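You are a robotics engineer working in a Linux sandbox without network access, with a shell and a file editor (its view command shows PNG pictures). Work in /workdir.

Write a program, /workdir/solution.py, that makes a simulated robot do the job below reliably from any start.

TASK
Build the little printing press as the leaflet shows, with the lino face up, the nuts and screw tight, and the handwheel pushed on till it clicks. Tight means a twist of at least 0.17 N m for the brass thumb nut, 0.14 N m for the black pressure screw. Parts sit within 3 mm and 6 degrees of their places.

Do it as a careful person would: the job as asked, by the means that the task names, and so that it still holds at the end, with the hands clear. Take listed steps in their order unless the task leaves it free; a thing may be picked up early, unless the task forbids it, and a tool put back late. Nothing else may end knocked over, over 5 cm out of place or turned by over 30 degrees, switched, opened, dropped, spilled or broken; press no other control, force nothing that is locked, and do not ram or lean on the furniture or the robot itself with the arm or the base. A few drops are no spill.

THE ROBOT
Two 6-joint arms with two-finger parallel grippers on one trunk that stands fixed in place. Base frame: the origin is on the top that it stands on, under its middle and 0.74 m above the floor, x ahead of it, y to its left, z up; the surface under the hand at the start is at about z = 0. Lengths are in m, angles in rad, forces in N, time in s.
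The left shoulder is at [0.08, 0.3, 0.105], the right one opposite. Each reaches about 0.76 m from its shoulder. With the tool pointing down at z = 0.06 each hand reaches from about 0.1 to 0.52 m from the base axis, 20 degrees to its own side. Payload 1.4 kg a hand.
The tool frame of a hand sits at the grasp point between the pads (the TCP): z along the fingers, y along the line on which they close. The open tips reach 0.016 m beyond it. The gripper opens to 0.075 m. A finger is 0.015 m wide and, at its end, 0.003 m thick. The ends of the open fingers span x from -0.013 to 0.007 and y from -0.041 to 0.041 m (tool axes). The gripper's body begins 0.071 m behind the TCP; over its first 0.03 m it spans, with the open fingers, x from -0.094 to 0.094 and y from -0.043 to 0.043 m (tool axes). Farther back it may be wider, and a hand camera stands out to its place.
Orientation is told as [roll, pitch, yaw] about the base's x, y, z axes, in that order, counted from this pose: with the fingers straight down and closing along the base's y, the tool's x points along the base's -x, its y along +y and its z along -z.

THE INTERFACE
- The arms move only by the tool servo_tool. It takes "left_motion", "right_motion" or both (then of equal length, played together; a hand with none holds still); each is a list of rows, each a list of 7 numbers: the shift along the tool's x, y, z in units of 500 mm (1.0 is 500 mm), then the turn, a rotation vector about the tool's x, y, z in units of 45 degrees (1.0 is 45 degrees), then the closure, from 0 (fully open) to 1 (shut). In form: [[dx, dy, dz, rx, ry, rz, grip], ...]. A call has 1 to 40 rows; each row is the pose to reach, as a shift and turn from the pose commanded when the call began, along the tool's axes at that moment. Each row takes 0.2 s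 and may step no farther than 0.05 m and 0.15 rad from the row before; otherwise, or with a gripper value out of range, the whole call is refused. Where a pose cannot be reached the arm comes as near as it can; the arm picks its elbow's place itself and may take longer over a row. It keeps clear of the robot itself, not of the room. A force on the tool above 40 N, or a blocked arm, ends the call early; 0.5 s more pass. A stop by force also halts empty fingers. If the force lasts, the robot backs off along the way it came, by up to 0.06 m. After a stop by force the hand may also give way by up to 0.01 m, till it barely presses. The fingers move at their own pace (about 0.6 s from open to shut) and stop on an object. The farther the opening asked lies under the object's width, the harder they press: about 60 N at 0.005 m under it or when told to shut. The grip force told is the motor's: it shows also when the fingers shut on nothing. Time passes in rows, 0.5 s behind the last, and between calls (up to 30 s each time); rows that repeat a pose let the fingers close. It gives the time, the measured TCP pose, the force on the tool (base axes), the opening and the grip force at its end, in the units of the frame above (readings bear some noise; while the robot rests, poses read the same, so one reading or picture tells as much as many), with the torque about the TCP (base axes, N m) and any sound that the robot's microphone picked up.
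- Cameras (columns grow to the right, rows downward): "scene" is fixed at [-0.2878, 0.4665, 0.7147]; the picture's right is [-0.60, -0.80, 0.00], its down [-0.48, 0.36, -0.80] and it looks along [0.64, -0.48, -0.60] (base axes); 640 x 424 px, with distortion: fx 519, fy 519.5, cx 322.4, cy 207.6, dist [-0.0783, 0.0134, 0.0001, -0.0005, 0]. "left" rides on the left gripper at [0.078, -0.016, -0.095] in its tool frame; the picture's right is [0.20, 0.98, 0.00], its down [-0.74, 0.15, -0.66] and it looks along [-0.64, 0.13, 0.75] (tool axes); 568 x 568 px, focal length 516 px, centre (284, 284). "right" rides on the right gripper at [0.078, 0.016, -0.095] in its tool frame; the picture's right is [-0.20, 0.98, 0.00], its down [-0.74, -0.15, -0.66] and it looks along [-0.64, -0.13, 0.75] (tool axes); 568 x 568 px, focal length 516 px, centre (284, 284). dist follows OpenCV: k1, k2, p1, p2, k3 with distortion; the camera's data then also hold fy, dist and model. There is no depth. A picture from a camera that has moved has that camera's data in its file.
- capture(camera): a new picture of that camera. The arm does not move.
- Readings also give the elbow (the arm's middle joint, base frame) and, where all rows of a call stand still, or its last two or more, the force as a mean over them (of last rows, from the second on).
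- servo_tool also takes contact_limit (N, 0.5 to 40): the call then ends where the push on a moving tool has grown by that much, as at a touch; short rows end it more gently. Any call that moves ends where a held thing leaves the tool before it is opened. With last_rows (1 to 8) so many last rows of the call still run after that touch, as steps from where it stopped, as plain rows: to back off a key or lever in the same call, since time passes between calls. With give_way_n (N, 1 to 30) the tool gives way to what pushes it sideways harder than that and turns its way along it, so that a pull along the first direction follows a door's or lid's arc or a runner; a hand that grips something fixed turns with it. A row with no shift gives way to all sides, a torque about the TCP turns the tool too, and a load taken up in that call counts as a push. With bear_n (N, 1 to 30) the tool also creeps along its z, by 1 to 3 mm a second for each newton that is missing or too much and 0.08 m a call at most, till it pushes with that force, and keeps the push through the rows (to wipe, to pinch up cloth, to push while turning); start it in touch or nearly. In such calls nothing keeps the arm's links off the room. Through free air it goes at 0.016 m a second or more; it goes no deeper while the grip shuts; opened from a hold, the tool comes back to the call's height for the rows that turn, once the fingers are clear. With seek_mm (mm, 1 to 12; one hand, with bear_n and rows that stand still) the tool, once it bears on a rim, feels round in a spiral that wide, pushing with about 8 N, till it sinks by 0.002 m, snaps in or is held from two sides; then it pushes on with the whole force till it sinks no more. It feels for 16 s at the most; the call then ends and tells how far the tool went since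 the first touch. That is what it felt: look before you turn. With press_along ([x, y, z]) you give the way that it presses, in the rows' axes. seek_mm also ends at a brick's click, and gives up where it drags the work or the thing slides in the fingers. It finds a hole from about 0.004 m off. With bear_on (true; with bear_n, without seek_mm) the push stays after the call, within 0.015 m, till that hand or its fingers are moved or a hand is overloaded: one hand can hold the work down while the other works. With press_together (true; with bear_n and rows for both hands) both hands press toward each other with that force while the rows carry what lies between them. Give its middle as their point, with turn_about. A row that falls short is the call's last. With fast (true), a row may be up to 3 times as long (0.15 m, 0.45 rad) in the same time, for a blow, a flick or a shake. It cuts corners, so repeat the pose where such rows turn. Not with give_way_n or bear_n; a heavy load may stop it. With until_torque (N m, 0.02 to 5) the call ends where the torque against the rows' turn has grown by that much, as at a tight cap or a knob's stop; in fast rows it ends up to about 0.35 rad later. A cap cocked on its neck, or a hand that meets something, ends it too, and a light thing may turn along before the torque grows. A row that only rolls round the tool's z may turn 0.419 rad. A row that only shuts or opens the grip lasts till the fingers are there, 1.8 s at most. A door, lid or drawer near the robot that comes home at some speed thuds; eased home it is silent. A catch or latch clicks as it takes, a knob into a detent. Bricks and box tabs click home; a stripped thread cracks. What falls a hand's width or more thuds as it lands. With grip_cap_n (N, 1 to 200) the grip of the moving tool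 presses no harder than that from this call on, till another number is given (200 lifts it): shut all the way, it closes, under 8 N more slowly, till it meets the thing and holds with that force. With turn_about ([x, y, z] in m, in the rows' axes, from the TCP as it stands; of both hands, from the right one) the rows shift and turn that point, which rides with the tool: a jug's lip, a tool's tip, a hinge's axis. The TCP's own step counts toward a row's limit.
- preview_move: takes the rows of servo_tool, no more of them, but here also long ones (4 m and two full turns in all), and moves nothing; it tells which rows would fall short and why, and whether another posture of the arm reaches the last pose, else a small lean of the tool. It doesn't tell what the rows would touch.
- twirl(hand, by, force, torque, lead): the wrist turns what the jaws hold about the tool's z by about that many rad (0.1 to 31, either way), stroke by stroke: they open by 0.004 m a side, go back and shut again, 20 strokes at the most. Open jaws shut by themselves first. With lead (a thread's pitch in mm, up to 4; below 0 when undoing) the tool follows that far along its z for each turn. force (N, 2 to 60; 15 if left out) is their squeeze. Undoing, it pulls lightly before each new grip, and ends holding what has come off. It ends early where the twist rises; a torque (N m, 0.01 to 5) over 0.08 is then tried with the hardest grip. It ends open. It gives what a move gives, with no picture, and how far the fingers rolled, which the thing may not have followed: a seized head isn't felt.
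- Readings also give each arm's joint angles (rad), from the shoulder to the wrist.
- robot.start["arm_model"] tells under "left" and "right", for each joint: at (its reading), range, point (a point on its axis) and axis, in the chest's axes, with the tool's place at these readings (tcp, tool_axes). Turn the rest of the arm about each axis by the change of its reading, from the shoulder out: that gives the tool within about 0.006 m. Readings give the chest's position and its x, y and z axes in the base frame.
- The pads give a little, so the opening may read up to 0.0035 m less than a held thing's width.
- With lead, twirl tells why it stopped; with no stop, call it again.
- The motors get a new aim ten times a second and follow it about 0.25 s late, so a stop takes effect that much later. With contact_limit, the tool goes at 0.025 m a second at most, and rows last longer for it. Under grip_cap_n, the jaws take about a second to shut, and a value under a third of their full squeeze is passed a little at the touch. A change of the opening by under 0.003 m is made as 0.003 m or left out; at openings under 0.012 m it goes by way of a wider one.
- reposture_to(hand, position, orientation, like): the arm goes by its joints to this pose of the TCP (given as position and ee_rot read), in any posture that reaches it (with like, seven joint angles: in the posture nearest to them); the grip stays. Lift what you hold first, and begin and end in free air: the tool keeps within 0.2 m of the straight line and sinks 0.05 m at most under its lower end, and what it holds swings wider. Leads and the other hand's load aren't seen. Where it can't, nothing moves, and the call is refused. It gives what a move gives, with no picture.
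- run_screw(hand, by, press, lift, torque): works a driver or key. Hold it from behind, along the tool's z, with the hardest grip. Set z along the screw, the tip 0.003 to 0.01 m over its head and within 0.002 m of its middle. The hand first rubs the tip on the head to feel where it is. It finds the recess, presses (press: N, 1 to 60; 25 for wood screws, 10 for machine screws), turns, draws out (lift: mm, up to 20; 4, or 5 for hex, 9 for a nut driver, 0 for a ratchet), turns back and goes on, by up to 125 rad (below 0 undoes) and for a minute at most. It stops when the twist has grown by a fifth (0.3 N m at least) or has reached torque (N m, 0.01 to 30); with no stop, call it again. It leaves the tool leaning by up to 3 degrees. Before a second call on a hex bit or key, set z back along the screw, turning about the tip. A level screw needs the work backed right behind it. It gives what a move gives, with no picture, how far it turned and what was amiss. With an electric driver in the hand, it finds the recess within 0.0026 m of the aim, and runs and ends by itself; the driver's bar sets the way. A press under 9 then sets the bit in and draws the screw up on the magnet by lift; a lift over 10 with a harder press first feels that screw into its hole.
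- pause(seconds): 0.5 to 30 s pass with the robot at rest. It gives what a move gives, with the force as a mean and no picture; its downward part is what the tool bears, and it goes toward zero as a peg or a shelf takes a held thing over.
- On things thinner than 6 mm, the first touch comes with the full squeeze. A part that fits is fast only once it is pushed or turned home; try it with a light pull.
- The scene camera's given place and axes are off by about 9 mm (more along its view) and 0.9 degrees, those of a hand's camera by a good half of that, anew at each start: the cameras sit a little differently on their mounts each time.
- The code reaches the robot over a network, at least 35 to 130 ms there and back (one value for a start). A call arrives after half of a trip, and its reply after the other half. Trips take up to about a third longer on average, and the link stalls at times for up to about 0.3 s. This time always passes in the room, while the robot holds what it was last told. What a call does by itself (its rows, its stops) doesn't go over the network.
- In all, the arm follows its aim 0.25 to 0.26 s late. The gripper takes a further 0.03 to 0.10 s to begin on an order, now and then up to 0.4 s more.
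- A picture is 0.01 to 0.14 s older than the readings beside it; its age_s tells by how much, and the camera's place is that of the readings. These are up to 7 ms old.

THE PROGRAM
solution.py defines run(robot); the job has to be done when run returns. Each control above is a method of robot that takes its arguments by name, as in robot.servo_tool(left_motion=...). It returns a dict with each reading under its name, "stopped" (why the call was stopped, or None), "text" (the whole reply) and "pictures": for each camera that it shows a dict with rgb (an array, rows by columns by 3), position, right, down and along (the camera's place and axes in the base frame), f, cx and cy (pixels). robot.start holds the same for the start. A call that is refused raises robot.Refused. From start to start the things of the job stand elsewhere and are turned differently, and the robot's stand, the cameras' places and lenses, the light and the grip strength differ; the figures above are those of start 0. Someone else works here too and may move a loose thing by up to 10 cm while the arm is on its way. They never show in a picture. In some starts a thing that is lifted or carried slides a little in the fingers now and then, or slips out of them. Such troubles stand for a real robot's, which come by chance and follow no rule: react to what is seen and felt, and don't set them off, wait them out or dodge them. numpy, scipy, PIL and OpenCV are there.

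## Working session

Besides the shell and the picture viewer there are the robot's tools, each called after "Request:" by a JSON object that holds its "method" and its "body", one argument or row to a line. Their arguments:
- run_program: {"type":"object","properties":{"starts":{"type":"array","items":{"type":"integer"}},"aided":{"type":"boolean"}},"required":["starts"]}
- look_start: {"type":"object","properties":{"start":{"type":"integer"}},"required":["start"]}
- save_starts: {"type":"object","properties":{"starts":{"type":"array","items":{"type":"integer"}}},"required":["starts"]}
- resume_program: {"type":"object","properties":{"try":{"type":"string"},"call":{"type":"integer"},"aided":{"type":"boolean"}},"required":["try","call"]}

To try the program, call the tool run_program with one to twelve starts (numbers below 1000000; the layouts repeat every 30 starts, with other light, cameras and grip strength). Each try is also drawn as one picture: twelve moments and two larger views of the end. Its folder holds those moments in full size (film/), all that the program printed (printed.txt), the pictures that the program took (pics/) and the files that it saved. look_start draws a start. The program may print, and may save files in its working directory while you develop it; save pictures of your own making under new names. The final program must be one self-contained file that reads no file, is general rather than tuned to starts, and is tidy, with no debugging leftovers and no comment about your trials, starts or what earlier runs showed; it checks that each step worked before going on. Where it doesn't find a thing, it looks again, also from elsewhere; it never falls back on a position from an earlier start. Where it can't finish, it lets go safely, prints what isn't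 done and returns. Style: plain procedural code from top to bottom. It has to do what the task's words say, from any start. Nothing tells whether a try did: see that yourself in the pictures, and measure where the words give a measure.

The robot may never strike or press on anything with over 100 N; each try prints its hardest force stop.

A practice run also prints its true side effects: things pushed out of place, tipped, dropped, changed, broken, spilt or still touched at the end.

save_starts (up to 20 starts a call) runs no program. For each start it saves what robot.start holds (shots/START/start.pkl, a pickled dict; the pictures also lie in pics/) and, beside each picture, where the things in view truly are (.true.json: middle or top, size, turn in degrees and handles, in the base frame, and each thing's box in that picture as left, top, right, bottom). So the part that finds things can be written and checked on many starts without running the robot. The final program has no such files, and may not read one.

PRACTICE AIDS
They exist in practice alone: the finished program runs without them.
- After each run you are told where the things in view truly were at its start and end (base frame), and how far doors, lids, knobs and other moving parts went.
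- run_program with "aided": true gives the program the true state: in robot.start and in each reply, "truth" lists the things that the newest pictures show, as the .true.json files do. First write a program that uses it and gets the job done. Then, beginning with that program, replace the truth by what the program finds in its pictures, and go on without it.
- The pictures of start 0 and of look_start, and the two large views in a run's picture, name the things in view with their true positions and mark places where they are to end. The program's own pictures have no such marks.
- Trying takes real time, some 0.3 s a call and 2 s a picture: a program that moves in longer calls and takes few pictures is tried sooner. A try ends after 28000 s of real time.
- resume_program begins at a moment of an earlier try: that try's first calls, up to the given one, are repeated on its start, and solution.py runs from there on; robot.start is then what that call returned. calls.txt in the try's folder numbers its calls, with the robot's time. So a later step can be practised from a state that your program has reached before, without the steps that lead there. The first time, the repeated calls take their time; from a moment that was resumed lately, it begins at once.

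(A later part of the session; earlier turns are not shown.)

```bash
cd /workdir; ls; wc -l src/*.py; cat dev/mk.py; cat dev/spy.py; cat dev/w.py; cat dev/stop10.py
```

```text
dev
pics
runs
shots
solution.py
src
start0
tools_ls.py
   208 src/a_geometry.py
   184 src/b_shapes.py
   162 src/c_vision.py
   142 src/c_with_search.py
   138 src/d_arms.py
   222 src/e_motion.py
   229 src/f_looking.py
   188 src/g_finding.py
   210 src/h_planning.py
   374 src/i_handling.py
    71 src/j_screwing.py
    38 src/j_wheel.py
    65 src/k_job.py
    43 src/z_run.py
  2274 total
import sys,glob
src=''.join(open(f).read() for f in sorted(glob.glob('/workdir/src/*.py')))
for f in sys.argv[1:]: src+='\n\n'+open('/workdir/dev/'+f).read()
open('/workdir/solution.py','w').write(src)
import pickle as _pk,time as _tm,traceback as _tb,os as _os,glob as _gl
np.set_printoptions(precision=1,suppress=True,linewidth=200)
class Spy:
    def __init__(s,robot): s.r=robot;s.start=robot.start;s.Refused=robot.Refused;s.log=[];s.truth=None;s.n=0;s.t=0;s.stop_at=9999
    def __getattr__(s,name):
        def call(**kw):
            assert _tm.time()-_T0<LIMIT and s.n<s.stop_at,'time is up'
            r=getattr(s.r,name)(**kw);s.n+=1;s.truth=r.get('truth',s.truth);s.t=r.get('time',s.t)
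            if r.get('stopped'): log('STOPPED',r['stopped'])
            if name!='capture' and any(w in r.get('text','') for w in ('heard',)): log('SOUND',[l for l in r['text'].split('\n') if any(w in l for w in ('sound','click','thud','crack','heard'))])
            s.log.append((name,kw,{k:v for k,v in r.items() if k!='pictures'}));return r
        return call
LIMIT=5000;_T0=_tm.time();_L=open('log.txt','w');_last=[None]
def log(*a): _print('%d'%getattr(getattr(world,'robot',None),'n',0),*a,file=_L,flush=True)
_print=print
def print(*a): log('PRINT',*a)
def ft(arm): return 'F',np.array(world.reading[arm.name+'_wrist_force']),'T',np.array(world.reading[arm.name+'_wrist_torque'])*100,'w %.1f g %.0f'%(arm.opening*1000,world.reading[arm.name+'_grasp_force'])
def mm(T): return np.r_[twist(T)[:3]*1000,np.degrees(twist(T)[3:])]
def rel(p): return mm(invert(world.frame.pose)@p)
def state():
    return dict(n=world.robot.n,frame=world.frame.pose,unseen=world.unseen,margin=world.margin,failures=world.failures,
      arms=[{k:v for k,v in vars(a).items() if k not in('held','sample')}|dict(held=next((i for i,p in enumerate(world.parts) if p is a.held),None),sample=Record(f=a.sample.f,size=a.sample.size,centre=a.sample.centre)) for a in world.arms],
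      parts=[{k:v for k,v in vars(p).items() if k not in('kind','shape')}|dict(kind=p.kind.name) for p in world.parts])
def checkpoint(name): _pk.dump(state(),open('ck_%s.pkl'%name,'wb'));log('checkpoint',name,'sim %.0f real %.0f'%(world.robot.t,_tm.time()-_T0))
def restore(robot,d):
    global _T0;_T0=_tm.time()
    if isinstance(d,str): d=_pk.load(open(_gl.glob(d)[0],'rb'))
    world.robot,world.kinds,world.chance=robot,make_kinds(),np.random.default_rng(0);robot.n=d['n']
    world.frame=make_thing(frame_shape(),d['frame'],None);world.fixtures=[world.frame,make_thing(board_shape(),d['frame']),make_thing(surroundings_shape(),d['frame'])]
    world.unseen,world.margin,world.failures,world.looker=d['unseen'],d['margin'],d['failures'],None;world.mistakes=[]
    world.parts=[Record(**p|dict(kind=world.kinds[p['kind']],shape=world.kinds[p['kind']].shape)) for p in d['parts']]
    world.arms=[Record(**a|dict(held=None if a['held'] is None else world.parts[a['held']])) for a in d['arms']]
    for p in world.parts:
        if p.state=='fitted': p.step=min((s for s in STEPS if s.name==p.kind.name),key=lambda s:length((world.frame.pose@s.seat-p.pose)[:3,3]))
    map_ground()
_o=dict(globals())
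def snap(arm):
    v=_o['snap'](arm);v.n=world.robot.n;_os.makedirs('v',exist_ok=True);cv2.imwrite('v/%04d.png'%v.n,v.rgb.astype(np.uint8)[...,::-1])
    if hasattr(world,'unseen'): _pk.dump(state()|dict(arm=arm.name,white=v.white,truth=world.robot.truth),open('v/%04d.pkl'%v.n,'wb'))
    return v
def draw(view,things,tag=''):
    im=(255*(view.rgb/255.)**0.6).astype(np.uint8);U=[edge_pixels(view,invert(view.pose)@t.pose,seen_edges(view,t,scenery()))[1] for t in things]
    u=project(view,apply(invert(view.pose)@things[0].pose,things[0].shape.cloud));c=(u.min(0)+u.max(0))/2;r=min(284,(u.max(0)-u.min(0)).max()*0.7+40);c=(c.clip(r,568-r)-r).astype(int);r=int(2*r)
    im=cv2.resize(im[c[1]:c[1]+r,c[0]:c[0]+r],(400,400),interpolation=cv2.INTER_CUBIC if r<400 else cv2.INTER_AREA)
    for k,uv in enumerate(U):
        for u in uv: cv2.circle(im,tuple((((u-c+0.5)*400/r-0.5)*16).astype(int)),12,[(255,0,255),(0,255,255),(255,255,0)][k%3],-1,cv2.LINE_AA,4)
    im=np.ascontiguousarray(im[::-1,::-1]);cv2.putText(im,'%d%s %s'%(view.n,view.arm.name[0],tag),(3,16),0,0.55,(255,255,0),2);_os.makedirs('o',exist_ok=True);cv2.imwrite('o/%04d.jpg'%view.n,im[...,::-1])
def hook(name,after):
    if name not in _o: return
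    def f(*a,**k):
        r=_o[name](*a,**k);after(r,*a,**k);return r
    globals()[name]=f
sc=lambda v,p:'%.2f/%.2f/%.2f'%(*fit_score(v,p,scenery()),tint_score(v,p,scenery()))
hook('refit',lambda r,v,p,s:(log('refit',r,sc(v,p),rel(p.pose)),draw(v,[p],'refit')))
hook('examine',lambda r,v,p:(log('examine',p.kind.name,'%.2f'%p.credit,sc(v,p),rel(p.pose)),draw(v,[p],'examine')))
hook('fit_held',lambda r,v,*a:(_last[0] is not None and abs(_last[0].n-v.n)<2 or log('held %.2f'%r,mm(v.arm.held.grasp)),draw(v,[v.arm.held],'held')))
hook('register',lambda r,v:(_last.__setitem__(0,v),r or (log('register failed %.2f'%v.score,sc(v,world.frame)),draw(v,[world.frame],'register'))))
def _m(r,own,side,base):
    arm=own.arm;views=[own,side];p=arm.held;log('measure',r,*[sc(v,p)[:9]+':'+sc(v,world.frame)[:4] for v in views],rel(p.pose),'grasp',mm(p.grasp)[:3])
    for v in views: draw(v,[p,world.frame]+[base]*(base is not world.frame),'measure')
hook('measure',_m)
hook('plan',lambda r,p,s,t:log('plan',p.kind.name,r[0].name,'cost %.1f'%r[1].cost,'w',r[1].width,mm(r[1].pose),len(r[2])))
hook('advance',lambda r,arm,*a:log('advance short %.1f'%(r*1000),'F',np.array(world.reading[arm.name+'_wrist_force'])))
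hook('glide',lambda r,arm,tool,free=True:log('  glide' if free else '  press',r*1000,*([] if free else ['F',np.array(world.reading[arm.name+'_wrist_force'])])))
hook('poking_pose',lambda r,p,*a:log('poke',r[0].name,a[-1]*1000,rel(r[1])[:3],r[1][:3,2]))
hook('set_fingers',lambda r,arm,o,*k:o==0 and not k and log('fingers %.0f -> %.1f'%(o*1000,arm.opening*1000)))
hook('turning_pose',lambda r,*a:log('turning',r[0].name,'lean %.0f span %.0f'%(np.degrees(np.arccos(-r[1][2,2])),np.degrees(r[2]))))
hook('check_place',lambda r,p,s,pl:(log('seat',p.kind.name,r,sc(_last[0],p),rel(p.pose),rel(base_pose(s))[:3] if s.base else ''),draw(_last[0],[p,world.frame],'seat')))
def saved(f):
    def run(robot):
        spy=Spy(robot);t0=_tm.time();c0=_tm.process_time()
        try: f(spy)
        except Exception: _print(_tb.format_exc()[-500:]);log(_tb.format_exc())
        _print('real %.0f s cpu %.0f s calls %d'%(_tm.time()-t0,_tm.process_time()-c0,spy.n))
        if type(robot).__name__!='Fake': _pk.dump(spy.log,open('calls.pkl','wb'))
    return run
# whole run with checkpoints; a step that needs too many calls ends the run
_run=_o['run'];_k=[0];BUDGET=420
def fit_part(step):
    world.robot.stop_at=world.robot.n+BUDGET+200*bool(step.twist);_o['fit_part'](step);checkpoint('s%d'%next(k for k,s in enumerate(STEPS) if s is step))
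    world.robot.stop_at=9999
def survey():
    checkpoint('cal');_o['survey']();checkpoint('survey')
    for p in world.parts: log(p.kind.name,'%.2f'%p.credit,(middle_of(p)-world.frame.pose[:3,3])*1000)
def _resume(robot):
    global begin,survey,STEPS
    if RESUME:
        def begin(r): restore(r,RESUME[0])
        def survey(): pass
        f=fit_part
        globals()['fit_part']=lambda step: f(step) if RESUME[1]<=next(k for k,s in enumerate(STEPS) if s is step)<STOP else None
    _run(robot)
def print(*a):
    if a and isinstance(a[0],Exception) and not isinstance(a[0],Trouble): log(''.join(_tb.format_exception(a[0])))
    log('PRINT',*a)
    if str(a[0]).startswith(('Not done','The press is')): _print(*a)
RESUME=None;STOP=14;LIMIT=6000
run=saved(_resume)
STEPS=STEPS[:10]
```

```bash
cd /workdir; cat src/a_geometry.py src/b_shapes.py
```

```text
"""Builds the little printing press with both arms.

The hand cameras find the parts by matching their shapes. Pictures of the press frame
calibrate the arms. Each part is taken with a grasp that also suits its place, lined up
by sight, set in and checked. Poses are 4 x 4 matrices in metres; shapes are given in mm.
"""
import functools
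import itertools
from types import SimpleNamespace as Record

import cv2
import numpy as np
from scipy.optimize import least_squares
from scipy.sparse.csgraph import dijkstra
from scipy.spatial import ConvexHull

X, Y, Z = np.eye(3)
MM = 0.001
PI = np.pi
HERE = np.eye(4)
invert = np.linalg.inv


class Trouble(Exception):
    """A step did not work out."""


FAULTS = (Trouble, ValueError, IndexError, cv2.error)


# ---------------------------------------------------------------- poses

def rigid(turn=(0, 0, 0), shift=(0, 0, 0)):
    pose = np.eye(4)
    pose[:3, :3] = cv2.Rodrigues(np.array(turn, float))[0]
    pose[:3, 3] = shift
    return pose


def moved(shift):
    return rigid(shift=shift)


def from_axes(x, y, z, origin):
    pose = np.eye(4)
    left, _, right = np.linalg.svd(np.array([x, y, z], float).T)
    pose[:3, :3], pose[:3, 3] = left @ right, origin
    return pose


def apply(pose, points):
    return points @ pose[:3, :3].T + pose[:3, 3]


def apply_all(poses, points):
    return points @ np.swapaxes(poses[:, :3, :3], 1, 2) + poses[:, None, :3, 3]


def twist(pose):
    """The shift and the rotation vector of a pose."""
    return np.concatenate([pose[:3, 3], cv2.Rodrigues(pose[:3, :3])[0].ravel()])


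def untwist(step):
    return rigid(step[3:], step[:3])


def adjoint(pose):
    """Carries a small twist from a pose's own axes to those that the pose is given in."""
    carry = np.zeros((6, 6))
    carry[:3, :3] = carry[3:, 3:] = pose[:3, :3]
    carry[:3, 3:] = np.cross(pose[:3, 3], pose[:3, :3].T).T
    return carry


def turned_about(point, turn):
    return moved(point) @ rigid(turn) @ moved(-np.asarray(point))


def length(vectors):
    return np.sqrt(np.sum(np.square(vectors), axis=-1))


def unit(vectors):
    return vectors / (length(vectors)[..., None] + 1e-12)


def angle_between(a, b):
    return np.arccos(np.clip(np.sum(unit(a) * unit(b), axis=-1), -1, 1))


# ---------------------------------------------------------------- shapes made of convex solids

def box(xs, ys, zs):
    return np.array(list(itertools.product(xs, ys, zs)), float)


def stack(*layers):
    """A solid through rectangles, each given as (xs, ys, z)."""
    return np.vstack([box(xs, ys, [z]) for xs, ys, z in layers])


def lathe(profile, axis=Z, origin=(0, 0, 0), sides=32):
    """A round solid from (radius, height) pairs."""
    turns = np.arange(sides)[:, None] * 2 * PI / sides
    circle = np.cos(turns) * np.roll(axis, 1) + np.sin(turns) * np.roll(axis, 2)
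    return np.vstack([radius * circle + height * axis + origin for radius, height in profile])


def both(size):
    return -size, size


def mirrored(solids, *axes):
    for axis in axes:
        solids = solids + [solid * (1 - 2 * axis) for solid in solids]
    return solids


def depth(shape, points):
    """How far points lie outside the shape (below zero: inside)."""
    heights = points @ shape.planes[:, :3].T + shape.planes[:, 3]
    return np.maximum.reduceat(heights, shape.first, axis=1).min(1)


def edge_samples(corners, hull, step):
    """Rows of point, direction and the two face normals along a solid's edges."""
    rows = []
    normals = hull.equations[:, :3]
    for face, (triangle, neighbours) in enumerate(zip(hull.simplices, hull.neighbors)):
        for k, other in enumerate(neighbours):
            if other > face and normals[face] @ normals[other] < 0.9999:
                a, b = corners[np.delete(triangle, k)]
                count = max(1, round(length(b - a) / step))
                shares = (np.arange(count)[:, None] + 0.5) / count
                rest = np.concatenate([unit(b - a), normals[face], normals[other]])
                rows.append(np.hstack([a + shares * (b - a), np.tile(rest, (count, 1))]))
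    return np.vstack(rows)


def skin_samples(corners, hull, spacing):
    """Rows of point and normal, strewn evenly over a solid's faces."""
    triangles = corners[hull.simplices]
    areas = length(np.cross(triangles[:, 1] - triangles[:, 0], triangles[:, 2] - triangles[:, 0])) / 2
    chance = np.random.default_rng(0)
    faces = chance.choice(len(areas), int(areas.sum() / spacing ** 2) + 1, p=areas / areas.sum())
    shares = chance.dirichlet([2, 2, 2], len(faces))
    return np.hstack([np.einsum("nk,nkd->nd", shares, triangles[faces]), hull.equations[faces, :3]])


def make_shape(painted, rings=(), step=2.0, rough=0):
    """painted: {tint: solids}. rings: (centre, radius, normal) of circles seen on its faces. rough: how deep its knurls are."""
    tints = [tint for tint in painted for _ in painted[tint]]
    solids = [solid * MM for tint in painted for solid in painted[tint]]
    hulls = [ConvexHull(solid) for solid in solids]
    planes = [np.unique(hull.equations.round(6), axis=0) for hull in hulls]
    corners = np.vstack(solids)
    shape = Record(solids=solids, corners=corners, low=corners.min(0), high=corners.max(0),
                   planes=np.vstack(planes), first=np.cumsum([0] + [len(p) for p in planes[:-1]]),
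                   outlines={}, rough=rough * MM)
    shape.centre = (shape.low + shape.high) / 2
    shape.radius = length(corners - shape.centre).max()

    edges = np.vstack([edge_samples(solid, hull, step * MM) for solid, hull in zip(solids, hulls)])
    at, one, two = edges[:, :3], edges[:, 6:9], edges[:, 9:12]
    left, right, over = (depth(shape, at + 0.2 * MM * unit(way)) < 0 for way in (one - two, two - one, one + two))
    sharp = np.sum(one * two, axis=1) < 0.92
    keep = np.where(sharp, np.where(over, left ^ right, ~(left ^ right)), ~over)
    edges, sharp = edges[keep], sharp[keep]
    shape.hull_points = np.vstack([edges[:, :3], corners])
    for centre, radius, normal in rings:
        spokes = lathe([(1, 0)], np.abs(normal), sides=max(12, int(2 * PI * radius / step)))
        normals = np.tile(normal, (len(spokes), 2))
        edges = np.vstack([edges, np.hstack([(centre + radius * spokes) * MM, np.cross(normal, spokes), normals])])
        sharp = np.append(sharp, np.ones(len(spokes), bool))
    shape.edges, shape.sharp = edges, sharp

    skins = [skin_samples(solid, hull, shape.radius / 7) for solid, hull in zip(solids, hulls)]
    skin, tint = np.vstack(skins), np.repeat(tints, [len(rows) for rows in skins])
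    outside = depth(shape, skin[:, :3] + 0.3 * MM * skin[:, 3:]) > 0
    shape.skin, shape.tint = skin[outside], tint[outside]
    points = np.vstack([shape.hull_points, shape.skin[:, :3]])
    shape.cloud = points[np.unique((points / min(0.018, shape.radius / 3)).round(), axis=0, return_index=True)[1]]
    return shape


def hidden(shape, eye, points, swell=-0.05 * MM):
    """Which points the shape, grown by swell, hides from the eye (all in the shape's axes)."""
    rays = points - eye
    reach = length(rays)[:, None]
    slope = (rays / reach) @ shape.planes[:, :3].T
    meets = (swell - shape.planes[:, :3] @ eye - shape.planes[:, 3]) / np.where(np.abs(slope) < 1e-9, 1e-9, slope)
    enter = np.maximum.reduceat(np.where(slope < -1e-9, meets, 0), shape.first, axis=1)
    leave = np.minimum.reduceat(np.where(slope >= -1e-9, meets, 9), shape.first, axis=1)
    return ((enter < leave) & (enter < reach - 0.7 * MM)).any(1)


def gap(shape, pose, other, other_pose, far=0.02):
    """The clearance between two shapes, told up to far."""
    if length(apply(pose, shape.centre) - apply(other_pose, other.centre)) > shape.radius + other.radius + far:
        return far
    relative = invert(pose) @ other_pose
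    for body, points in ((shape, apply(relative, other.hull_points)), (other, apply(invert(relative), shape.hull_points))):
        near = points[((points > body.low - far) & (points < body.high + far)).all(1)]
        if len(near):
            far = min(far, depth(body, near).min())
    return far


# ---------------------------------------------------------------- the press and its parts
# Every part is drawn as it sits in the press: x along the bed, y along the rollers, z up.

STUDS = [np.array([-18.5, 41, 0]), np.array([18.5, -41, 0])]


def frame_shape():
    post = np.vstack([stack(((10.6, 41.8), (35.2, 46.9), 11.7), ((11.6, 26), (35.2, 46.9), 121.9)),
                      box([10.6], (35.2, 46.9), [120])])
    legs = [box(xs, (18.9, 25.3), (11.7, 43.3)) for xs in ((20.2, 29.9), (69.5, 79))]
    guide = stack(((15, 26.2), (29.6, 35.2), 44.1), ((15, 26.2), (29.6, 35.2), 58.8), ((15, 26.2), (34, 35.2), 62.5))
    studs = [lathe([(2.95, 121.9), (2.95, 145.3), (2, 146.2)], origin=stud, sides=16) for stud in STUDS]
    return make_shape({
        "green": [box(both(85), both(55.9), (1.3, 11.7))] + mirrored([post] + legs, X, Y)
        + mirrored([box(both(10.6), (35.2, 46.9), (11.7, 21.6))], Y),
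        "steel": mirrored([box((16.9, 82.1), (18, 26.2), (43.3, 50))], X, Y) + studs,
        "bronze": mirrored([guide], X, Y)}, step=3)


def board_shape():
    """The parts board with its wooden rests, in the frame's axes."""
    rests = mirrored([box((-80, 40), (371, 380), (0, 15))], Y) + [box((80, 102), (154, 176), (0, 23.3))]
    rests += [box((48.5, 92), (y - 4, y + 4), (0, 9.5)) for y in (-167, -223)]
    for (x, half), y in itertools.product(((-30, 16), (-120, 11)), (-154, -236)):
        rests += [box((x - half, x + half), (y - 4, y + 4), (0, 10))]
        rests += [box((x + side * half, x + side * (half - 5.2)), (y - 4, y + 4), (10, 20.4)) for side in (-1, 1)]
    rests += [box((-82, -26), ys, (0, 11)) for ys in ((-305, -299.5), (-325, -319))]
    rests += [box(xs, (-319, -305), (0, 11)) for xs in ((-82, -77), (-31, -26))]
    rests += [box((-40, 60), (276, 324), (0, 9.5)), box((-10, 50), (155, 175), (0, 9.5))]
    return make_shape({"grey": [box((-170, 130), both(380), (-6, 0))], "wood": rests}, step=5)


def surroundings_shape():
    """Room to keep out of, in the frame's axes: the leaflet, the wall and the goods beside the board."""
    return make_shape({"grey": [stack(((153, 400), (-200, 320), -6), ((275, 400), (-200, 320), 270)),
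                                box((350, 400), both(800), (-6, 700)), box((220, 400), both(800), (-6, 30)),
                                box((-200, 50), (-800, -437), (-6, 40)), box((120, 400), (600, 800), (-6, 60))]}, step=15)


def bearing_shape():
    foot = stack((both(8.55), both(9), 0), (both(10.06), both(9), 2.5), (both(10.06), both(9), 9.1))
    prong = stack(((5.23, 10.06), both(9), 9.1), ((5.23, 10.06), both(9), 31), ((8, 10.06), both(9), 36))
    flange = stack(((10.06, 14), (7.7, 9), 2.5), ((10.06, 14), (6.25, 9), 5.5), ((10.06, 14), (6.25, 9), 36))
    return make_shape({"bronze": [foot] + mirrored([prong], X) + mirrored([flange], X, Y)}, step=1.5)


def block_shape():
    core = stack((both(8.3), both(4.9), 0), (both(10.06), both(6.25), 2.5), (both(10.06), both(6.25), 16))
    cheek = stack((both(14), (7.7, 9), 5), (both(14), (6.25, 9), 8), (both(14), (6.25, 9), 16))
    return make_shape({"black": [core] + mirrored([cheek], Y)}, step=1.5)


def steel_roller_shape():
    return make_shape({"steel": [lathe([(13, -29), (14, -28), (14, 28), (13, 29)], Y),
                                 lathe([(4, -78), (5, -77), (5, 49), (4, 50)], Y, sides=20)]})


def rubber_roller_shape():
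    return make_shape({"black": [lathe([(13.85, -34.5), (13.85, 34.5)], Y)], "steel": [lathe([(10, -47), (10, 47)], Y)]})


def bed_shape():
    rim = mirrored([box((27.8, 75), both(28.75), (5, 10))], X) + mirrored([box(both(27.8), (22.2, 28.75), (5, 10))], Y)
    return make_shape({"steel": [box(both(75), both(28.75), (0.3, 5))] + rim}, step=2.5)


def lino_shape():
    return make_shape({"wood": [box(both(27), both(21.8), (0.7, 10.5))], "print": [box(both(27), both(21.8), (10.5, 12.8))]})


def yoke_shape():
    return make_shape({"steel": [box(both(14), both(34), (0.2, 9.9))] + mirrored([box(both(8.9), (34, 47), (0.2, 9.9))], Y)})


def bridge_shape():
    holes = [((0, 0, 14), 3.6, Z)] + [(stud + z * Z, 3.2, way * Z) for stud in STUDS for z, way in ((9.9, 1), (0, -1))]
    return make_shape({"green": [box(both(26), both(53), (0, 9.9))], "brass": [lathe([(9.1, 9.9), (9.1, 14)], sides=24)]}, holes)


def nut_shape():
    return make_shape({"brass": [lathe([(7.2, 3), (10.95, 4), (10.95, 13.15), (10.2, 14)]), lathe([(7.2, 0), (7.2, 3)], sides=24)]},
                      [((0, 0, 14), 2.7, Z), ((0, 0, 0), 2.7, -Z)], step=1.5)


def screw_shape():
    return make_shape({"black": [lathe([(4, 34), (14.75, 35.8), (14.75, 46.5), (8, 48)])],
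                       "steel": [lathe([(2.6, 0), (3.9, 1.6), (3.9, 34)], sides=20)]}, step=1.5, rough=0.7)


def wheel_shape():
    disc = lathe([(26, 0), (28, -2), (28, -12), (26, -14)], Y, sides=40)
    return make_shape({"red": [disc]}, [((0, 0, 0), 4.9, Y), ((0, -14, 0), 20.4, -Y), ((0, -14, 0), 9.1, -Y)])


def along(axis, places, start=(0, 0, 0)):
    return [np.add(start, place * axis) for place in places]


def make_kind(name, shape, tint, ups, grips, axis=Z, folds=2, weight=0.5):
    """ups: the ways up that it can rest. grips: (closing axis, width, middles). It looks the same folds times round axis."""
    return Record(name=name, shape=shape, tint=tint, ups=ups, grips=grips, axis=axis, round=folds > 2, weight=weight, grasps=None,
                  twins=np.array([rigid(axis * 2 * PI * k / folds) for k in range(folds)]))


def make_kinds():
    kinds = [
        make_kind("bed", bed_shape(), "steel", [Z], [(Y, 58, along(X, (0, 25, 40, 46, 52, 60), 7 * Z))], weight=3),
        make_kind("bridge", bridge_shape(), "green", [Z, -Z], [(X, 52, box([0], (0, 12, 24), (5, 9)))], weight=2),
        make_kind("steel roller", steel_roller_shape(), "steel", [Z], [(X, 28, along(Y, range(-24, 25, 6)))], Y, 24, 5),
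        make_kind("rubber roller", rubber_roller_shape(), "black", [Z], [(X, 28, along(Y, (-16, -8, 0, 8, 16)))], Y, 24, 2),
        make_kind("yoke", yoke_shape(), "steel", [Z], [(X, 28, along(Y, (0, 10, 20), 6 * Z))], weight=2),
        make_kind("handwheel", wheel_shape(), "red", [Z, Y, -Y],
                  [(X, 56, [(0, -7, 0)]), (Y, 14, [(0, -7, 20)]), (-Y, 14, [(0, -7, 20)])], Y, 24),
        make_kind("lino", lino_shape(), "print", [Z],
                  [(Y, 44, box((0, 10, 17, 22), [0], (9, 12, 15))), (X, 54, box([0], (0, 10), (9, 12)))], weight=0.2),
        make_kind("screw", screw_shape(), "black", [X, Z, -Z],
                  [(X, 30, along(Z, (40, 44))), (X, 8, along(Z, (18, 26))), (Z, 15, [(0, 12, 41)]), (-Z, 15, [(0, 12, 41)])], Z, 24),
        make_kind("bearing", bearing_shape(), "bronze", [Z, Y, X],
                  [(Y, 18, box((0, 7), [0], (8, 19, 29))), (X, 28, along(Z, (12, 20, 28)))]),
        make_kind("block", block_shape(), "black", [Z, Y, X, -Z], [(Y, 18, box((0, 6), [0], (9, 12))), (X, 28, along(Z, (9, 12)))]),
        make_kind("nut", nut_shape(), "brass", [Z, -Z, X, unit(X + Z)],
                  [(X, 22, along(Z, (8, 11))), (Z, 14, [(0, 0, 7)]), (-Z, 14, [(0, 0, 7)])], Z, 24, 0.2)]
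    kinds = {kind.name: kind for kind in kinds}
    kinds["rubber roller"].twins = np.vstack([kinds["rubber roller"].twins, rigid(PI * Z) @ kinds["rubber roller"].twins])
    return kinds


def make_step(name, place, gates, drop, guided, base=None, way=Z, entry=HERE, rim=0, twist=0):
    """A step of the leaflet: a part's place in the frame, or on a base that is another part. The hand leaves it at entry.

    It is lined up at gates mm out along way. The hand should bring it to within drop mm of its entry, and within guided
    mm it gets there alone. A close fit begins rim mm before the entry. A threaded part has to take twist N m."""
    seat = moved(np.multiply(place, MM))
    return Record(name=name, seat=seat, entry=seat @ entry, direct=entry is HERE, gates=np.multiply(gates, MM),
                  drop=drop * MM, guided=guided * MM, base=base, way=way, rim=rim * MM, twist=twist)


STEPS = [make_step("bearing", (0, y, 21.6), (130, 103), 50, 75) for y in (41, -41)] + [
    make_step("steel roller", (0, 0, 36.2), (130,), 55, 70),
    make_step("bed", (-0.7, 0, 50.3), (102, 16), 7, 9),
    make_step("lino", (-0.7, 0, 55), (76, 9), 0, 3, "bed", entry=rigid(0.127 * Y, (-0.021, 0, 0.0035))),
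    make_step("rubber roller", (0, 0, 82), (83, 56), 25, 35)] + [
    make_step("block", (0, y, 92), (60, 33), 18, 21) for y in (41, -41)] + [
    make_step("yoke", (0, 0, 108), (44, 17), 9, 11),
    make_step("bridge", (0, 0, 122), (36, 27), 5, 12)] + [
    make_step("nut", stud + 131.9 * Z, (21, 11), 2, 4.4, entry=moved(6.4 * MM * Z), rim=7.9, twist=0.17) for stud in STUDS] + [
    make_step("screw", (0, 0, 117.9), (28, 13), 2, 5.5, "bridge", entry=moved(8 * MM * Z), rim=10, twist=0.14),
    make_step("handwheel", (0, -66, 36.2), (28, 16), 0, 6.5, way=-Y, rim=11)]


# ---------------------------------------------------------------- the hand, in the tool's axes

def finger_solids(opening):
    cuts = [((-4.5, 6.4), (0, 2.7), 16), ((-13.5, 6.8), (0, 4.1), 6), ((-27.4, 7.8), (0, 6.6), -12.6),
            ((-42, 8.8), (0.9, 13.5), -32), ((-66, 13), (0.5, 19), -52)]
    solids = [stack(a, b) for a, b in zip(cuts, cuts[1:])] + [box((-93, 14), (0, 22), (-66, -52))]
    return mirrored([solid + Y * opening / 2 for solid in solids], Y)


@functools.cache
def fingers_shape(opening):
    return make_shape({"black": finger_solids(opening)}, step=1.5)


@functools.cache
def hand_shape(side, opening):
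    """The whole hand at an opening in whole mm. side is 1 for the left one and -1 for the right."""
    camera = np.array([87, -18 * side, -105])
    body = [box((-94, 8), both(44), (-84, -66)), box((-94, -70), both(18), (-110, -84)),
            lathe([(32, -84), (32, -196)], origin=(-44, 0, 0), sides=12),
            np.vstack([box(both(5), both(5), both(5)) + end for end in (camera, (-20, 0, -114))]),
            lathe([(12, -19), (20, -8), (20, 8), (12, 19)], origin=camera, sides=8)]
    return make_shape({"black": finger_solids(opening) + body}, step=4)


@functools.cache
def hand_points(side, width, opening):
    """Points all over a hand whose fingers move between two openings."""
    shapes = [hand_shape(side, opening)] + [fingers_shape(size) for size in (width, (width + opening) // 2)]
    skins = [skin_samples(solid, ConvexHull(solid), 3.5 * MM)[:, :3] for solid in shapes[0].solids]
    points = np.vstack([shapes[0].hull_points] + skins + [shape.hull_points[shape.hull_points[:, 2] > -0.01] for shape in shapes[1:]])
    return points[(depth(shapes[0], points) > -MM) | (points[:, 2] > -0.01)].astype(np.float32)
```

```bash
cd /workdir; cat src/c_vision.py src/c_with_search.py
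```

```text
# ---------------------------------------------------------------- pictures

def make_view(shot, pose):
    """A picture with its camera's pose. The image is scaled so that its grain is about one."""
    rgb = shot["rgb"].astype(np.float32)
    image = np.sqrt(cv2.GaussianBlur(rgb, (0, 0), 0.7) + 4)
    grain = np.median(length(image[:, 2:] - image[:, :-2]))
    return Record(rgb=rgb, image=image / max(grain, 0.05), pose=pose, f=shot["f"], size=np.array(rgb.shape[1::-1]),
                  centre=np.array([shot["cx"], shot["cy"]]) - 0.5, white=np.median(rgb, axis=(0, 1)),
                  screens=[], balls=np.zeros((0, 4)), maps={}, blurred={})


def project(view, points):
    """Pixels of points that are given in the camera's axes."""
    return points[..., :2] / np.maximum(points[..., 2:], 1e-3) * view.f + view.centre


def look_up(image, pixels):
    pixels = pixels.astype(np.float32).reshape(len(pixels), -1, 2)
    return cv2.remap(image, pixels[..., 0], pixels[..., 1], cv2.INTER_LINEAR, borderMode=cv2.BORDER_REPLICATE)


def outline(shape, eye):
    """The edge samples that an eye sees on the shape alone."""
    towards = eye - shape.edges[:, :3]
    one, two = (np.sum(towards * shape.edges[:, k:k + 3], axis=1) > 0 for k in (6, 9))
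    edges = shape.edges[(one ^ two) | (one & two & shape.sharp)]
    return edges[~hidden(shape, eye, edges[:, :3])]


def facing_skin(shape, eye):
    index = np.nonzero(np.sum(unit(eye - shape.skin[:, :3]) * shape.skin[:, 3:], axis=1) > 0.15)[0]
    return index[~hidden(shape, eye, shape.skin[index, :3])]


def in_sight(view, thing, points, screens):
    """Which points of a thing lie in the picture and behind none of the screens."""
    placed = apply(thing.pose, points)
    local = apply(invert(view.pose), placed)
    pixels = project(view, local)
    clear = (pixels > 4).all(1) & (pixels < view.size - 5).all(1) & (local[:, 2] > 0.02)
    eye = view.pose[:3, 3]
    rays, reach = unit(placed - eye), length(placed - eye)[:, None]
    ahead = rays @ (view.balls[:, :3] - eye).T
    clear &= ~((length(view.balls[:, :3] - eye) ** 2 - ahead ** 2 < view.balls[:, 3] ** 2) & (ahead > 0) & (ahead < reach)).any(1)
    for screen in screens:
        middle = apply(screen.pose, screen.shape.centre) - eye
        near = clear & (middle @ middle - (rays @ middle) ** 2 < (screen.shape.radius + 2 * MM) ** 2)
        if screen is not thing and near.any():
            back = invert(screen.pose)
            clear[near] = ~hidden(screen.shape, apply(back, eye), apply(back, placed[near]), screen.swell)
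    return clear


def screens_of(view, things):
    """What may hide something in a view: the given things, and the hands as they stood then."""
    return list(things) + [Record(shape=shape, pose=view.pose @ pose, swell=swell) for shape, pose, swell in view.screens]


def edge_pixels(view, relative, edges):
    """Camera points, pixels and image normals of edge samples."""
    points = apply(relative, edges[:, :3])
    pixels = project(view, points)
    along = unit(project(view, points + 0.1 * MM * edges[:, 3:6] @ relative[:3, :3].T) - pixels)
    return points, pixels, along[:, ::-1] * [1, -1]


def seen_edges(view, thing, things):
    edges = outline(thing.shape, apply(invert(thing.pose), view.pose[:3, 3]))
    return edges[in_sight(view, thing, edges[:, :3], screens_of(view, things))]


def coarseness(view, shape, points):
    """How many pixels a shape's knurls span in a picture."""
    return int(np.clip(shape.rough * view.f / points[:, 2].mean() + 0.5, 1, 4))


def match_edges(view, pixels, normals, width, coarse):
    """For each sample: the offset to the likeliest edge across it, in units of coarse pixels, and how good that edge is."""
    if coarse not in view.blurred:
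        view.blurred[coarse] = cv2.GaussianBlur(view.image, (0, 0), 0.01 + 0.7 * np.sqrt(coarse ** 2 - 1))
    reach = int(max(3, 2.5 * width))
    offsets = np.arange(-reach - 1, reach + 1.01, 0.5)
    line = pixels[:, None] + offsets[:, None] * normals[:, None] * coarse
    aside = normals[:, None, ::-1] * [coarse, -coarse]
    strands = [look_up(view.blurred[coarse], line + k * aside) for k in (-2, 0, 2)]
    profile = sum(strands) / 3
    across = length(profile[:, 3:-1] - profile[:, 1:-3])
    along = length((strands[2] - strands[0])[:, 2:-2]) / 4
    offsets = offsets[2:-2]
    peak = np.zeros_like(across)
    peak[:, 1:-1] = (across[:, 1:-1] > across[:, :-2]) & (across[:, 1:-1] >= across[:, 2:])
    worth = peak * across ** 2 / (across ** 2 + 2 + 2 * along ** 2) * np.exp(-0.5 * (offsets / width) ** 2)
    best, rows = worth.argmax(1).clip(1, len(offsets) - 2), np.arange(len(pixels))
    a, b, c = (across[rows, best + k] for k in (-1, 0, 1))
    return offsets[best] + 0.25 * np.clip((a - c) / np.minimum(a - 2 * b + c, -1e-6), -2, 2), worth[rows, best]


def tie(first, on_first, second, on_second, spread):
    """A belief that two places coincide, within spread (mm and degrees, in their own axes)."""
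    return first, on_first, second, on_second, 1 / (np.array(spread) * np.repeat([MM, PI / 180], 3))


def adjust(free, sights, ties, things, widths):
    """Moves the free views and things till the edges of all sights (view, thing) lie on the pictures' edges.

    Gives the covariance of the first of them, in its own axes."""
    place = {id(item): slice(6 * k, 6 * k + 6) for k, item in enumerate(free)}

    def spread_out(*parts):
        rows = np.zeros((len(parts[0][1]), 6 * len(free)))
        for item, columns in parts:
            if id(item) in place:
                rows[:, place[id(item)]] += columns
        return rows

    for round_, width in enumerate(widths):
        if round_ % 2 == 0:
            samples = [seen_edges(view, thing, things) for view, thing in sights]
        slopes, misses, worths = [np.zeros((0, 6 * len(free)))], [[]], [[]]
        for (view, thing), edges in zip(sights, samples):
            if len(edges) < 6:
                continue
            relative = invert(view.pose) @ thing.pose
            points, pixels, normals = edge_pixels(view, relative, edges)
            coarse = coarseness(view, thing.shape, points)
            miss, worth = match_edges(view, pixels, normals, width, coarse)
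            pull = np.c_[normals, -np.sum(normals * points[:, :2], axis=1) / points[:, 2]] * view.f / coarse / points[:, 2:]
            own = pull @ relative[:3, :3]
            slopes.append(spread_out((thing, np.c_[own, np.cross(edges[:, :3], own)]),
                                     (view, -np.c_[pull, np.cross(points, pull)])))
            misses.append(miss)
            worths.append(worth / max(1, width / 1.5) ** 2)
        slopes, misses, worths = np.vstack(slopes), np.concatenate(misses), np.concatenate(worths)
        stiffness, drive = np.eye(6 * len(free)) * 1e-3, np.zeros(6 * len(free))
        for first, on_first, second, on_second, weights in ties:
            rows = weights[:, None] * spread_out((first, -adjoint(invert(on_first))), (second, adjoint(invert(on_second))))
            stiffness += rows.T @ rows
            drive -= rows.T @ (weights * twist(invert(first.pose @ on_first) @ second.pose @ on_second))
        step = np.zeros(6 * len(free))
        for _ in range(4):
            weighted = slopes.T * (worths / (1 + ((misses - slopes @ step) / (0.5 * width)) ** 2))
            step = np.linalg.solve(weighted @ slopes + stiffness, weighted @ misses + drive)
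        for item in free:
            item.pose = item.pose @ untwist(step[place[id(item)]])
    return invert(weighted @ slopes + stiffness)[:6, :6]


def fit_score(view, thing, things):
    """How well the picture bears out a thing's edges, most of all its silhouette, and the share of them in sight."""
    eye = apply(invert(thing.pose), view.pose[:3, 3])
    whole = outline(thing.shape, eye)
    edges = whole[in_sight(view, thing, whole[:, :3], screens_of(view, things))]
    if len(edges) < 12:
        return 0, 0
    points, pixels, normals = edge_pixels(view, invert(view.pose) @ thing.pose, edges)
    misses, worths = match_edges(view, pixels, normals, 3, coarseness(view, thing.shape, points))
    hits = worths * (np.abs(misses) < 1.2)
    rim = np.prod([np.sum((eye - edges[:, :3]) * edges[:, k:k + 3], axis=1) for k in (6, 9)], axis=0) < 0
    present = np.average(np.minimum(hits / 0.5, 1), weights=0.3 + rim)
    return 0.4 * hits.sum() / (worths.sum() + 0.1) + 0.6 * present, len(edges) / len(whole)

# ---------------------------------------------------------------- searching pictures

TINTS = ["green", "bronze", "brass", "black", "red", "steel", "wood", "print"]
BORDER = 100


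def ramp(values, none, full):
    return np.clip((values - none) / (full - none), 0, 1)


def tint_fits(view, colours):
    """For each tint, how well the colours fit it."""
    red, light, blue = np.moveaxis(np.log((colours + 3) / (view.white + 3)), -1, 0)
    warm, yellow = red - light, light - blue
    plain = ramp(np.abs(warm - 0.03) + np.abs(yellow) + 0.06 * np.minimum(light, 0), 0.22, 0.1)
    return [ramp(warm, -0.08, -0.2), ramp(yellow, 0.3, 0.55) * ramp(yellow - warm, 0.05, 0.25),
            ramp(yellow, 0.3, 0.5) * ramp(yellow - 1.6 * warm, -0.05, 0.2), plain * ramp(light, -0.25, -0.6),
            ramp(warm - yellow, 0.15, 0.45), plain * ramp(light, -1.3, -0.7), ramp(warm, 0.12, 0.25) * ramp(yellow, 0.1, 0.25),
            ramp(warm, 0.015, 0.05) * ramp(yellow, 0.2, 0.11)]


def tint_score(view, thing, things):
    """How well the picture bears out a thing's colours."""
    shape = thing.shape
    index = facing_skin(shape, apply(invert(thing.pose), view.pose[:3, 3]))
    index = index[in_sight(view, thing, shape.skin[index, :3], screens_of(view, things))]
    if len(index) < 4:
        return 0
    pixels = project(view, apply(invert(view.pose) @ thing.pose, shape.skin[index, :3]))
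    fits = tint_fits(view, look_up(cv2.blur(view.rgb, (3, 3)), pixels)[:, 0])
    return np.mean([fits[TINTS.index(tint)][k] for k, tint in enumerate(shape.tint[index])])


def edge_maps(view, size):
    """For eight directions, how clearly an edge runs by each pixel."""
    small = cv2.resize(view.image, size, interpolation=cv2.INTER_AREA)
    right, down = cv2.Sobel(small, -1, 1, 0) / 8, cv2.Sobel(small, -1, 0, 1) / 8
    cosine, sine = (right ** 2 - down ** 2).sum(2), (2 * right * down).sum(2)
    power = np.hypot(cosine, sine) + 1e-6
    crest = np.maximum(np.sqrt(power) - 0.8 * cv2.blur(np.sqrt(power), (7, 7)), 0) ** 2
    fits = [np.maximum(0, (cosine * np.cos(turn) + sine * np.sin(turn)) / power) ** 2 for turn in np.arange(8) * PI / 4]
    return [cv2.GaussianBlur(cv2.dilate(fit * crest / (crest + 0.25), np.ones((3, 3))), (0, 0), 0.8) for fit in fits]


def feature_maps(view, shrink):
    """Edge and tint maps at a reduced size, with a neutral value on the fingers and round the picture."""
    if shrink not in view.maps:
        size = tuple(view.size // shrink)
        maps = np.array(edge_maps(view, size) + tint_fits(view, cv2.resize(view.rgb, size, interpolation=cv2.INTER_AREA)), np.float32)
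        covered = np.zeros(size[::-1], np.uint8)
        for shape, pose, _ in view.screens[:1]:
            for solid in shape.solids:
                cv2.fillConvexPoly(covered, cv2.convexHull((project(view, apply(pose, solid)) / shrink).astype(np.int32)), 1)
        maps[:, cv2.dilate(covered, np.ones((3, 3))) > 0] = 0.3
        view.maps[shrink] = np.pad(maps, ((0, 0), (BORDER, BORDER), (BORDER, BORDER)), constant_values=0.3)
    return view.maps[shrink]


def features(shape, eye):
    """A sample of the edges and skin that show from about this eye: points, edge directions and tint channels."""
    way = eye - shape.centre
    key = (*np.round(unit(way) * 8), length(way) < 4 * shape.radius)
    if key not in shape.outlines:
        chance = np.random.default_rng(0)
        edges, skin = outline(shape, eye), facing_skin(shape, eye)
        edges, skin = edges[np.resize(chance.permutation(len(edges)), 72)], np.resize(chance.permutation(skin), 24)
        shape.outlines[key] = (np.vstack([edges[:, :3], shape.skin[skin, :3]]), edges[:, 3:6],
                               [8 + TINTS.index(tint) for tint in shape.tint[skin]])
    return shape.outlines[key]


def slide(view, shape, poses, reach, coarsest=3):
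    """Shifts each pose by up to reach pixels to where it fits the picture best. Gives (score, pose), best first."""
    relative = invert(view.pose) @ poses
    middles = apply_all(relative, shape.centre[None])[:, 0]
    shrink = 2 ** int(np.clip(np.log2(shape.radius * view.f / length(middles[0]) / 13), 1, coarsest))
    points, directions, tints = map(np.array, zip(*[features(shape, invert(pose)[:3, 3]) for pose in relative]))
    pixels = project(view, apply_all(relative, points))
    along = project(view, apply_all(relative, points[:, :72] + 0.1 * MM * directions)) - pixels[:, :72]
    channels = np.hstack([np.round(np.arctan2(along[..., 1], along[..., 0]) * 8 / PI + 4).astype(int) % 8, tints])
    maps, reach = feature_maps(view, shrink), int(reach / shrink) + 1
    windows = np.lib.stride_tricks.sliding_window_view(maps, (2 * reach + 1,) * 2, axis=(1, 2))
    corners = (((pixels + 0.5) / shrink).astype(int) + BORDER - reach).clip(0, np.array(windows.shape[2:0:-1]) - 1)
    found = []
    for pose, middle, channel, corner in zip(relative, middles, channels, corners):
        scores = windows[channel, corner[:, 1], corner[:, 0]].mean(0)
        shift = np.array(np.unravel_index(scores.argmax(), scores.shape))[::-1] - reach
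        ray = np.append(middle[:2] / middle[2] + shift * shrink / view.f, 1)
        found.append((scores.max(), view.pose @ rigid(np.cross(unit(middle), unit(ray))) @ pose))
    return sorted(found, key=lambda entry: -entry[0])


def likely_shifts(view, things, screens, reach):
    """The three shifts of up to reach that best bring the edges of some things, taken together, onto the picture's."""
    seen = [edge_pixels(view, invert(view.pose) @ thing.pose, seen_edges(view, thing, screens)) for thing in things]
    points, _, normals = map(np.vstack, zip(*seen))
    if len(points) < 12:
        return []
    chosen = np.random.default_rng(0).permutation(len(points))[:250]
    points, normals = points[chosen], normals[chosen]
    across = np.linspace(-reach, reach, 2 * int(np.clip(reach * view.f / np.median(points[:, 2]) / 3, 2, 16)) + 1)
    shifts = box(across, across, np.linspace(-reach, reach, 9))
    maps = feature_maps(view, 2)
    cells = ((project(view, points + shifts[:, None]) + 0.5) / 2 + BORDER).astype(int).clip(0, maps.shape[1] - 1)
    channels = np.round(np.arctan2(normals[:, 1], normals[:, 0]) * 8 / PI).astype(int) % 8
    scores = maps[channels, cells[..., 1], cells[..., 0]].mean(1) - 0.03 * (length(shifts) / reach) ** 2
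    best = []
    for _ in range(3):
        best.append(shifts[scores.argmax()])
        scores[length(shifts - best[-1]) < reach / 3] = -1
    return [view.pose[:3, :3] @ shift for shift in best]


def resting(shape, up, height=0):
    """The pose of a shape that rests this way up, with its middle over the origin."""
    pose = rigid(unit(np.cross(up, Z) + 1e-6 * X) * angle_between(up, Z)) @ moved(-shape.centre)
    return moved((height - apply(pose, shape.corners)[:, 2].min()) * Z) @ pose


def rest_poses(kind, ups, step=10):
    """The different looking poses of a kind on a level top."""
    poses = []
    for up in ups:
        upright = abs(up @ kind.axis) > 0.99
        turns = np.arange(0, 360 / len(kind.twins) if upright else 360, 360 if upright and kind.round else step)
        poses += list(spin(2, np.radians(turns)) @ resting(kind.shape, up))
    return np.array(poses)


def search(view, kind, height, wanted):
    """Likely poses of a kind on a top at this height, at the places that are wanted. Gives (score, pose), best first."""
    found = []
    poses, eye = rest_poses(kind, kind.ups), view.pose[:3, 3]
    fitting = feature_maps(view, 4)[8 + TINTS.index(kind.tint), BORDER:, BORDER:]
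    for pixel in itertools.product(range(55, view.size[0], 92), range(55, 400, 92)):
        ray = view.pose[:3, :3] @ np.append((pixel - view.centre) / view.f, 1)
        place = eye + ray * (eye[2] - height - kind.shape.centre[2]) / max(-ray[2], 0.01)
        column, row = np.array(pixel) // 4
        if wanted(place) and (fitting[max(row - 14, 0):row + 14, max(column - 14, 0):column + 14] > 0.45).sum() > 8:
            found += slide(view, kind.shape, moved((*place[:2], height)) @ poses, 52)[:3]
    return sorted(found, key=lambda entry: -entry[0])
```

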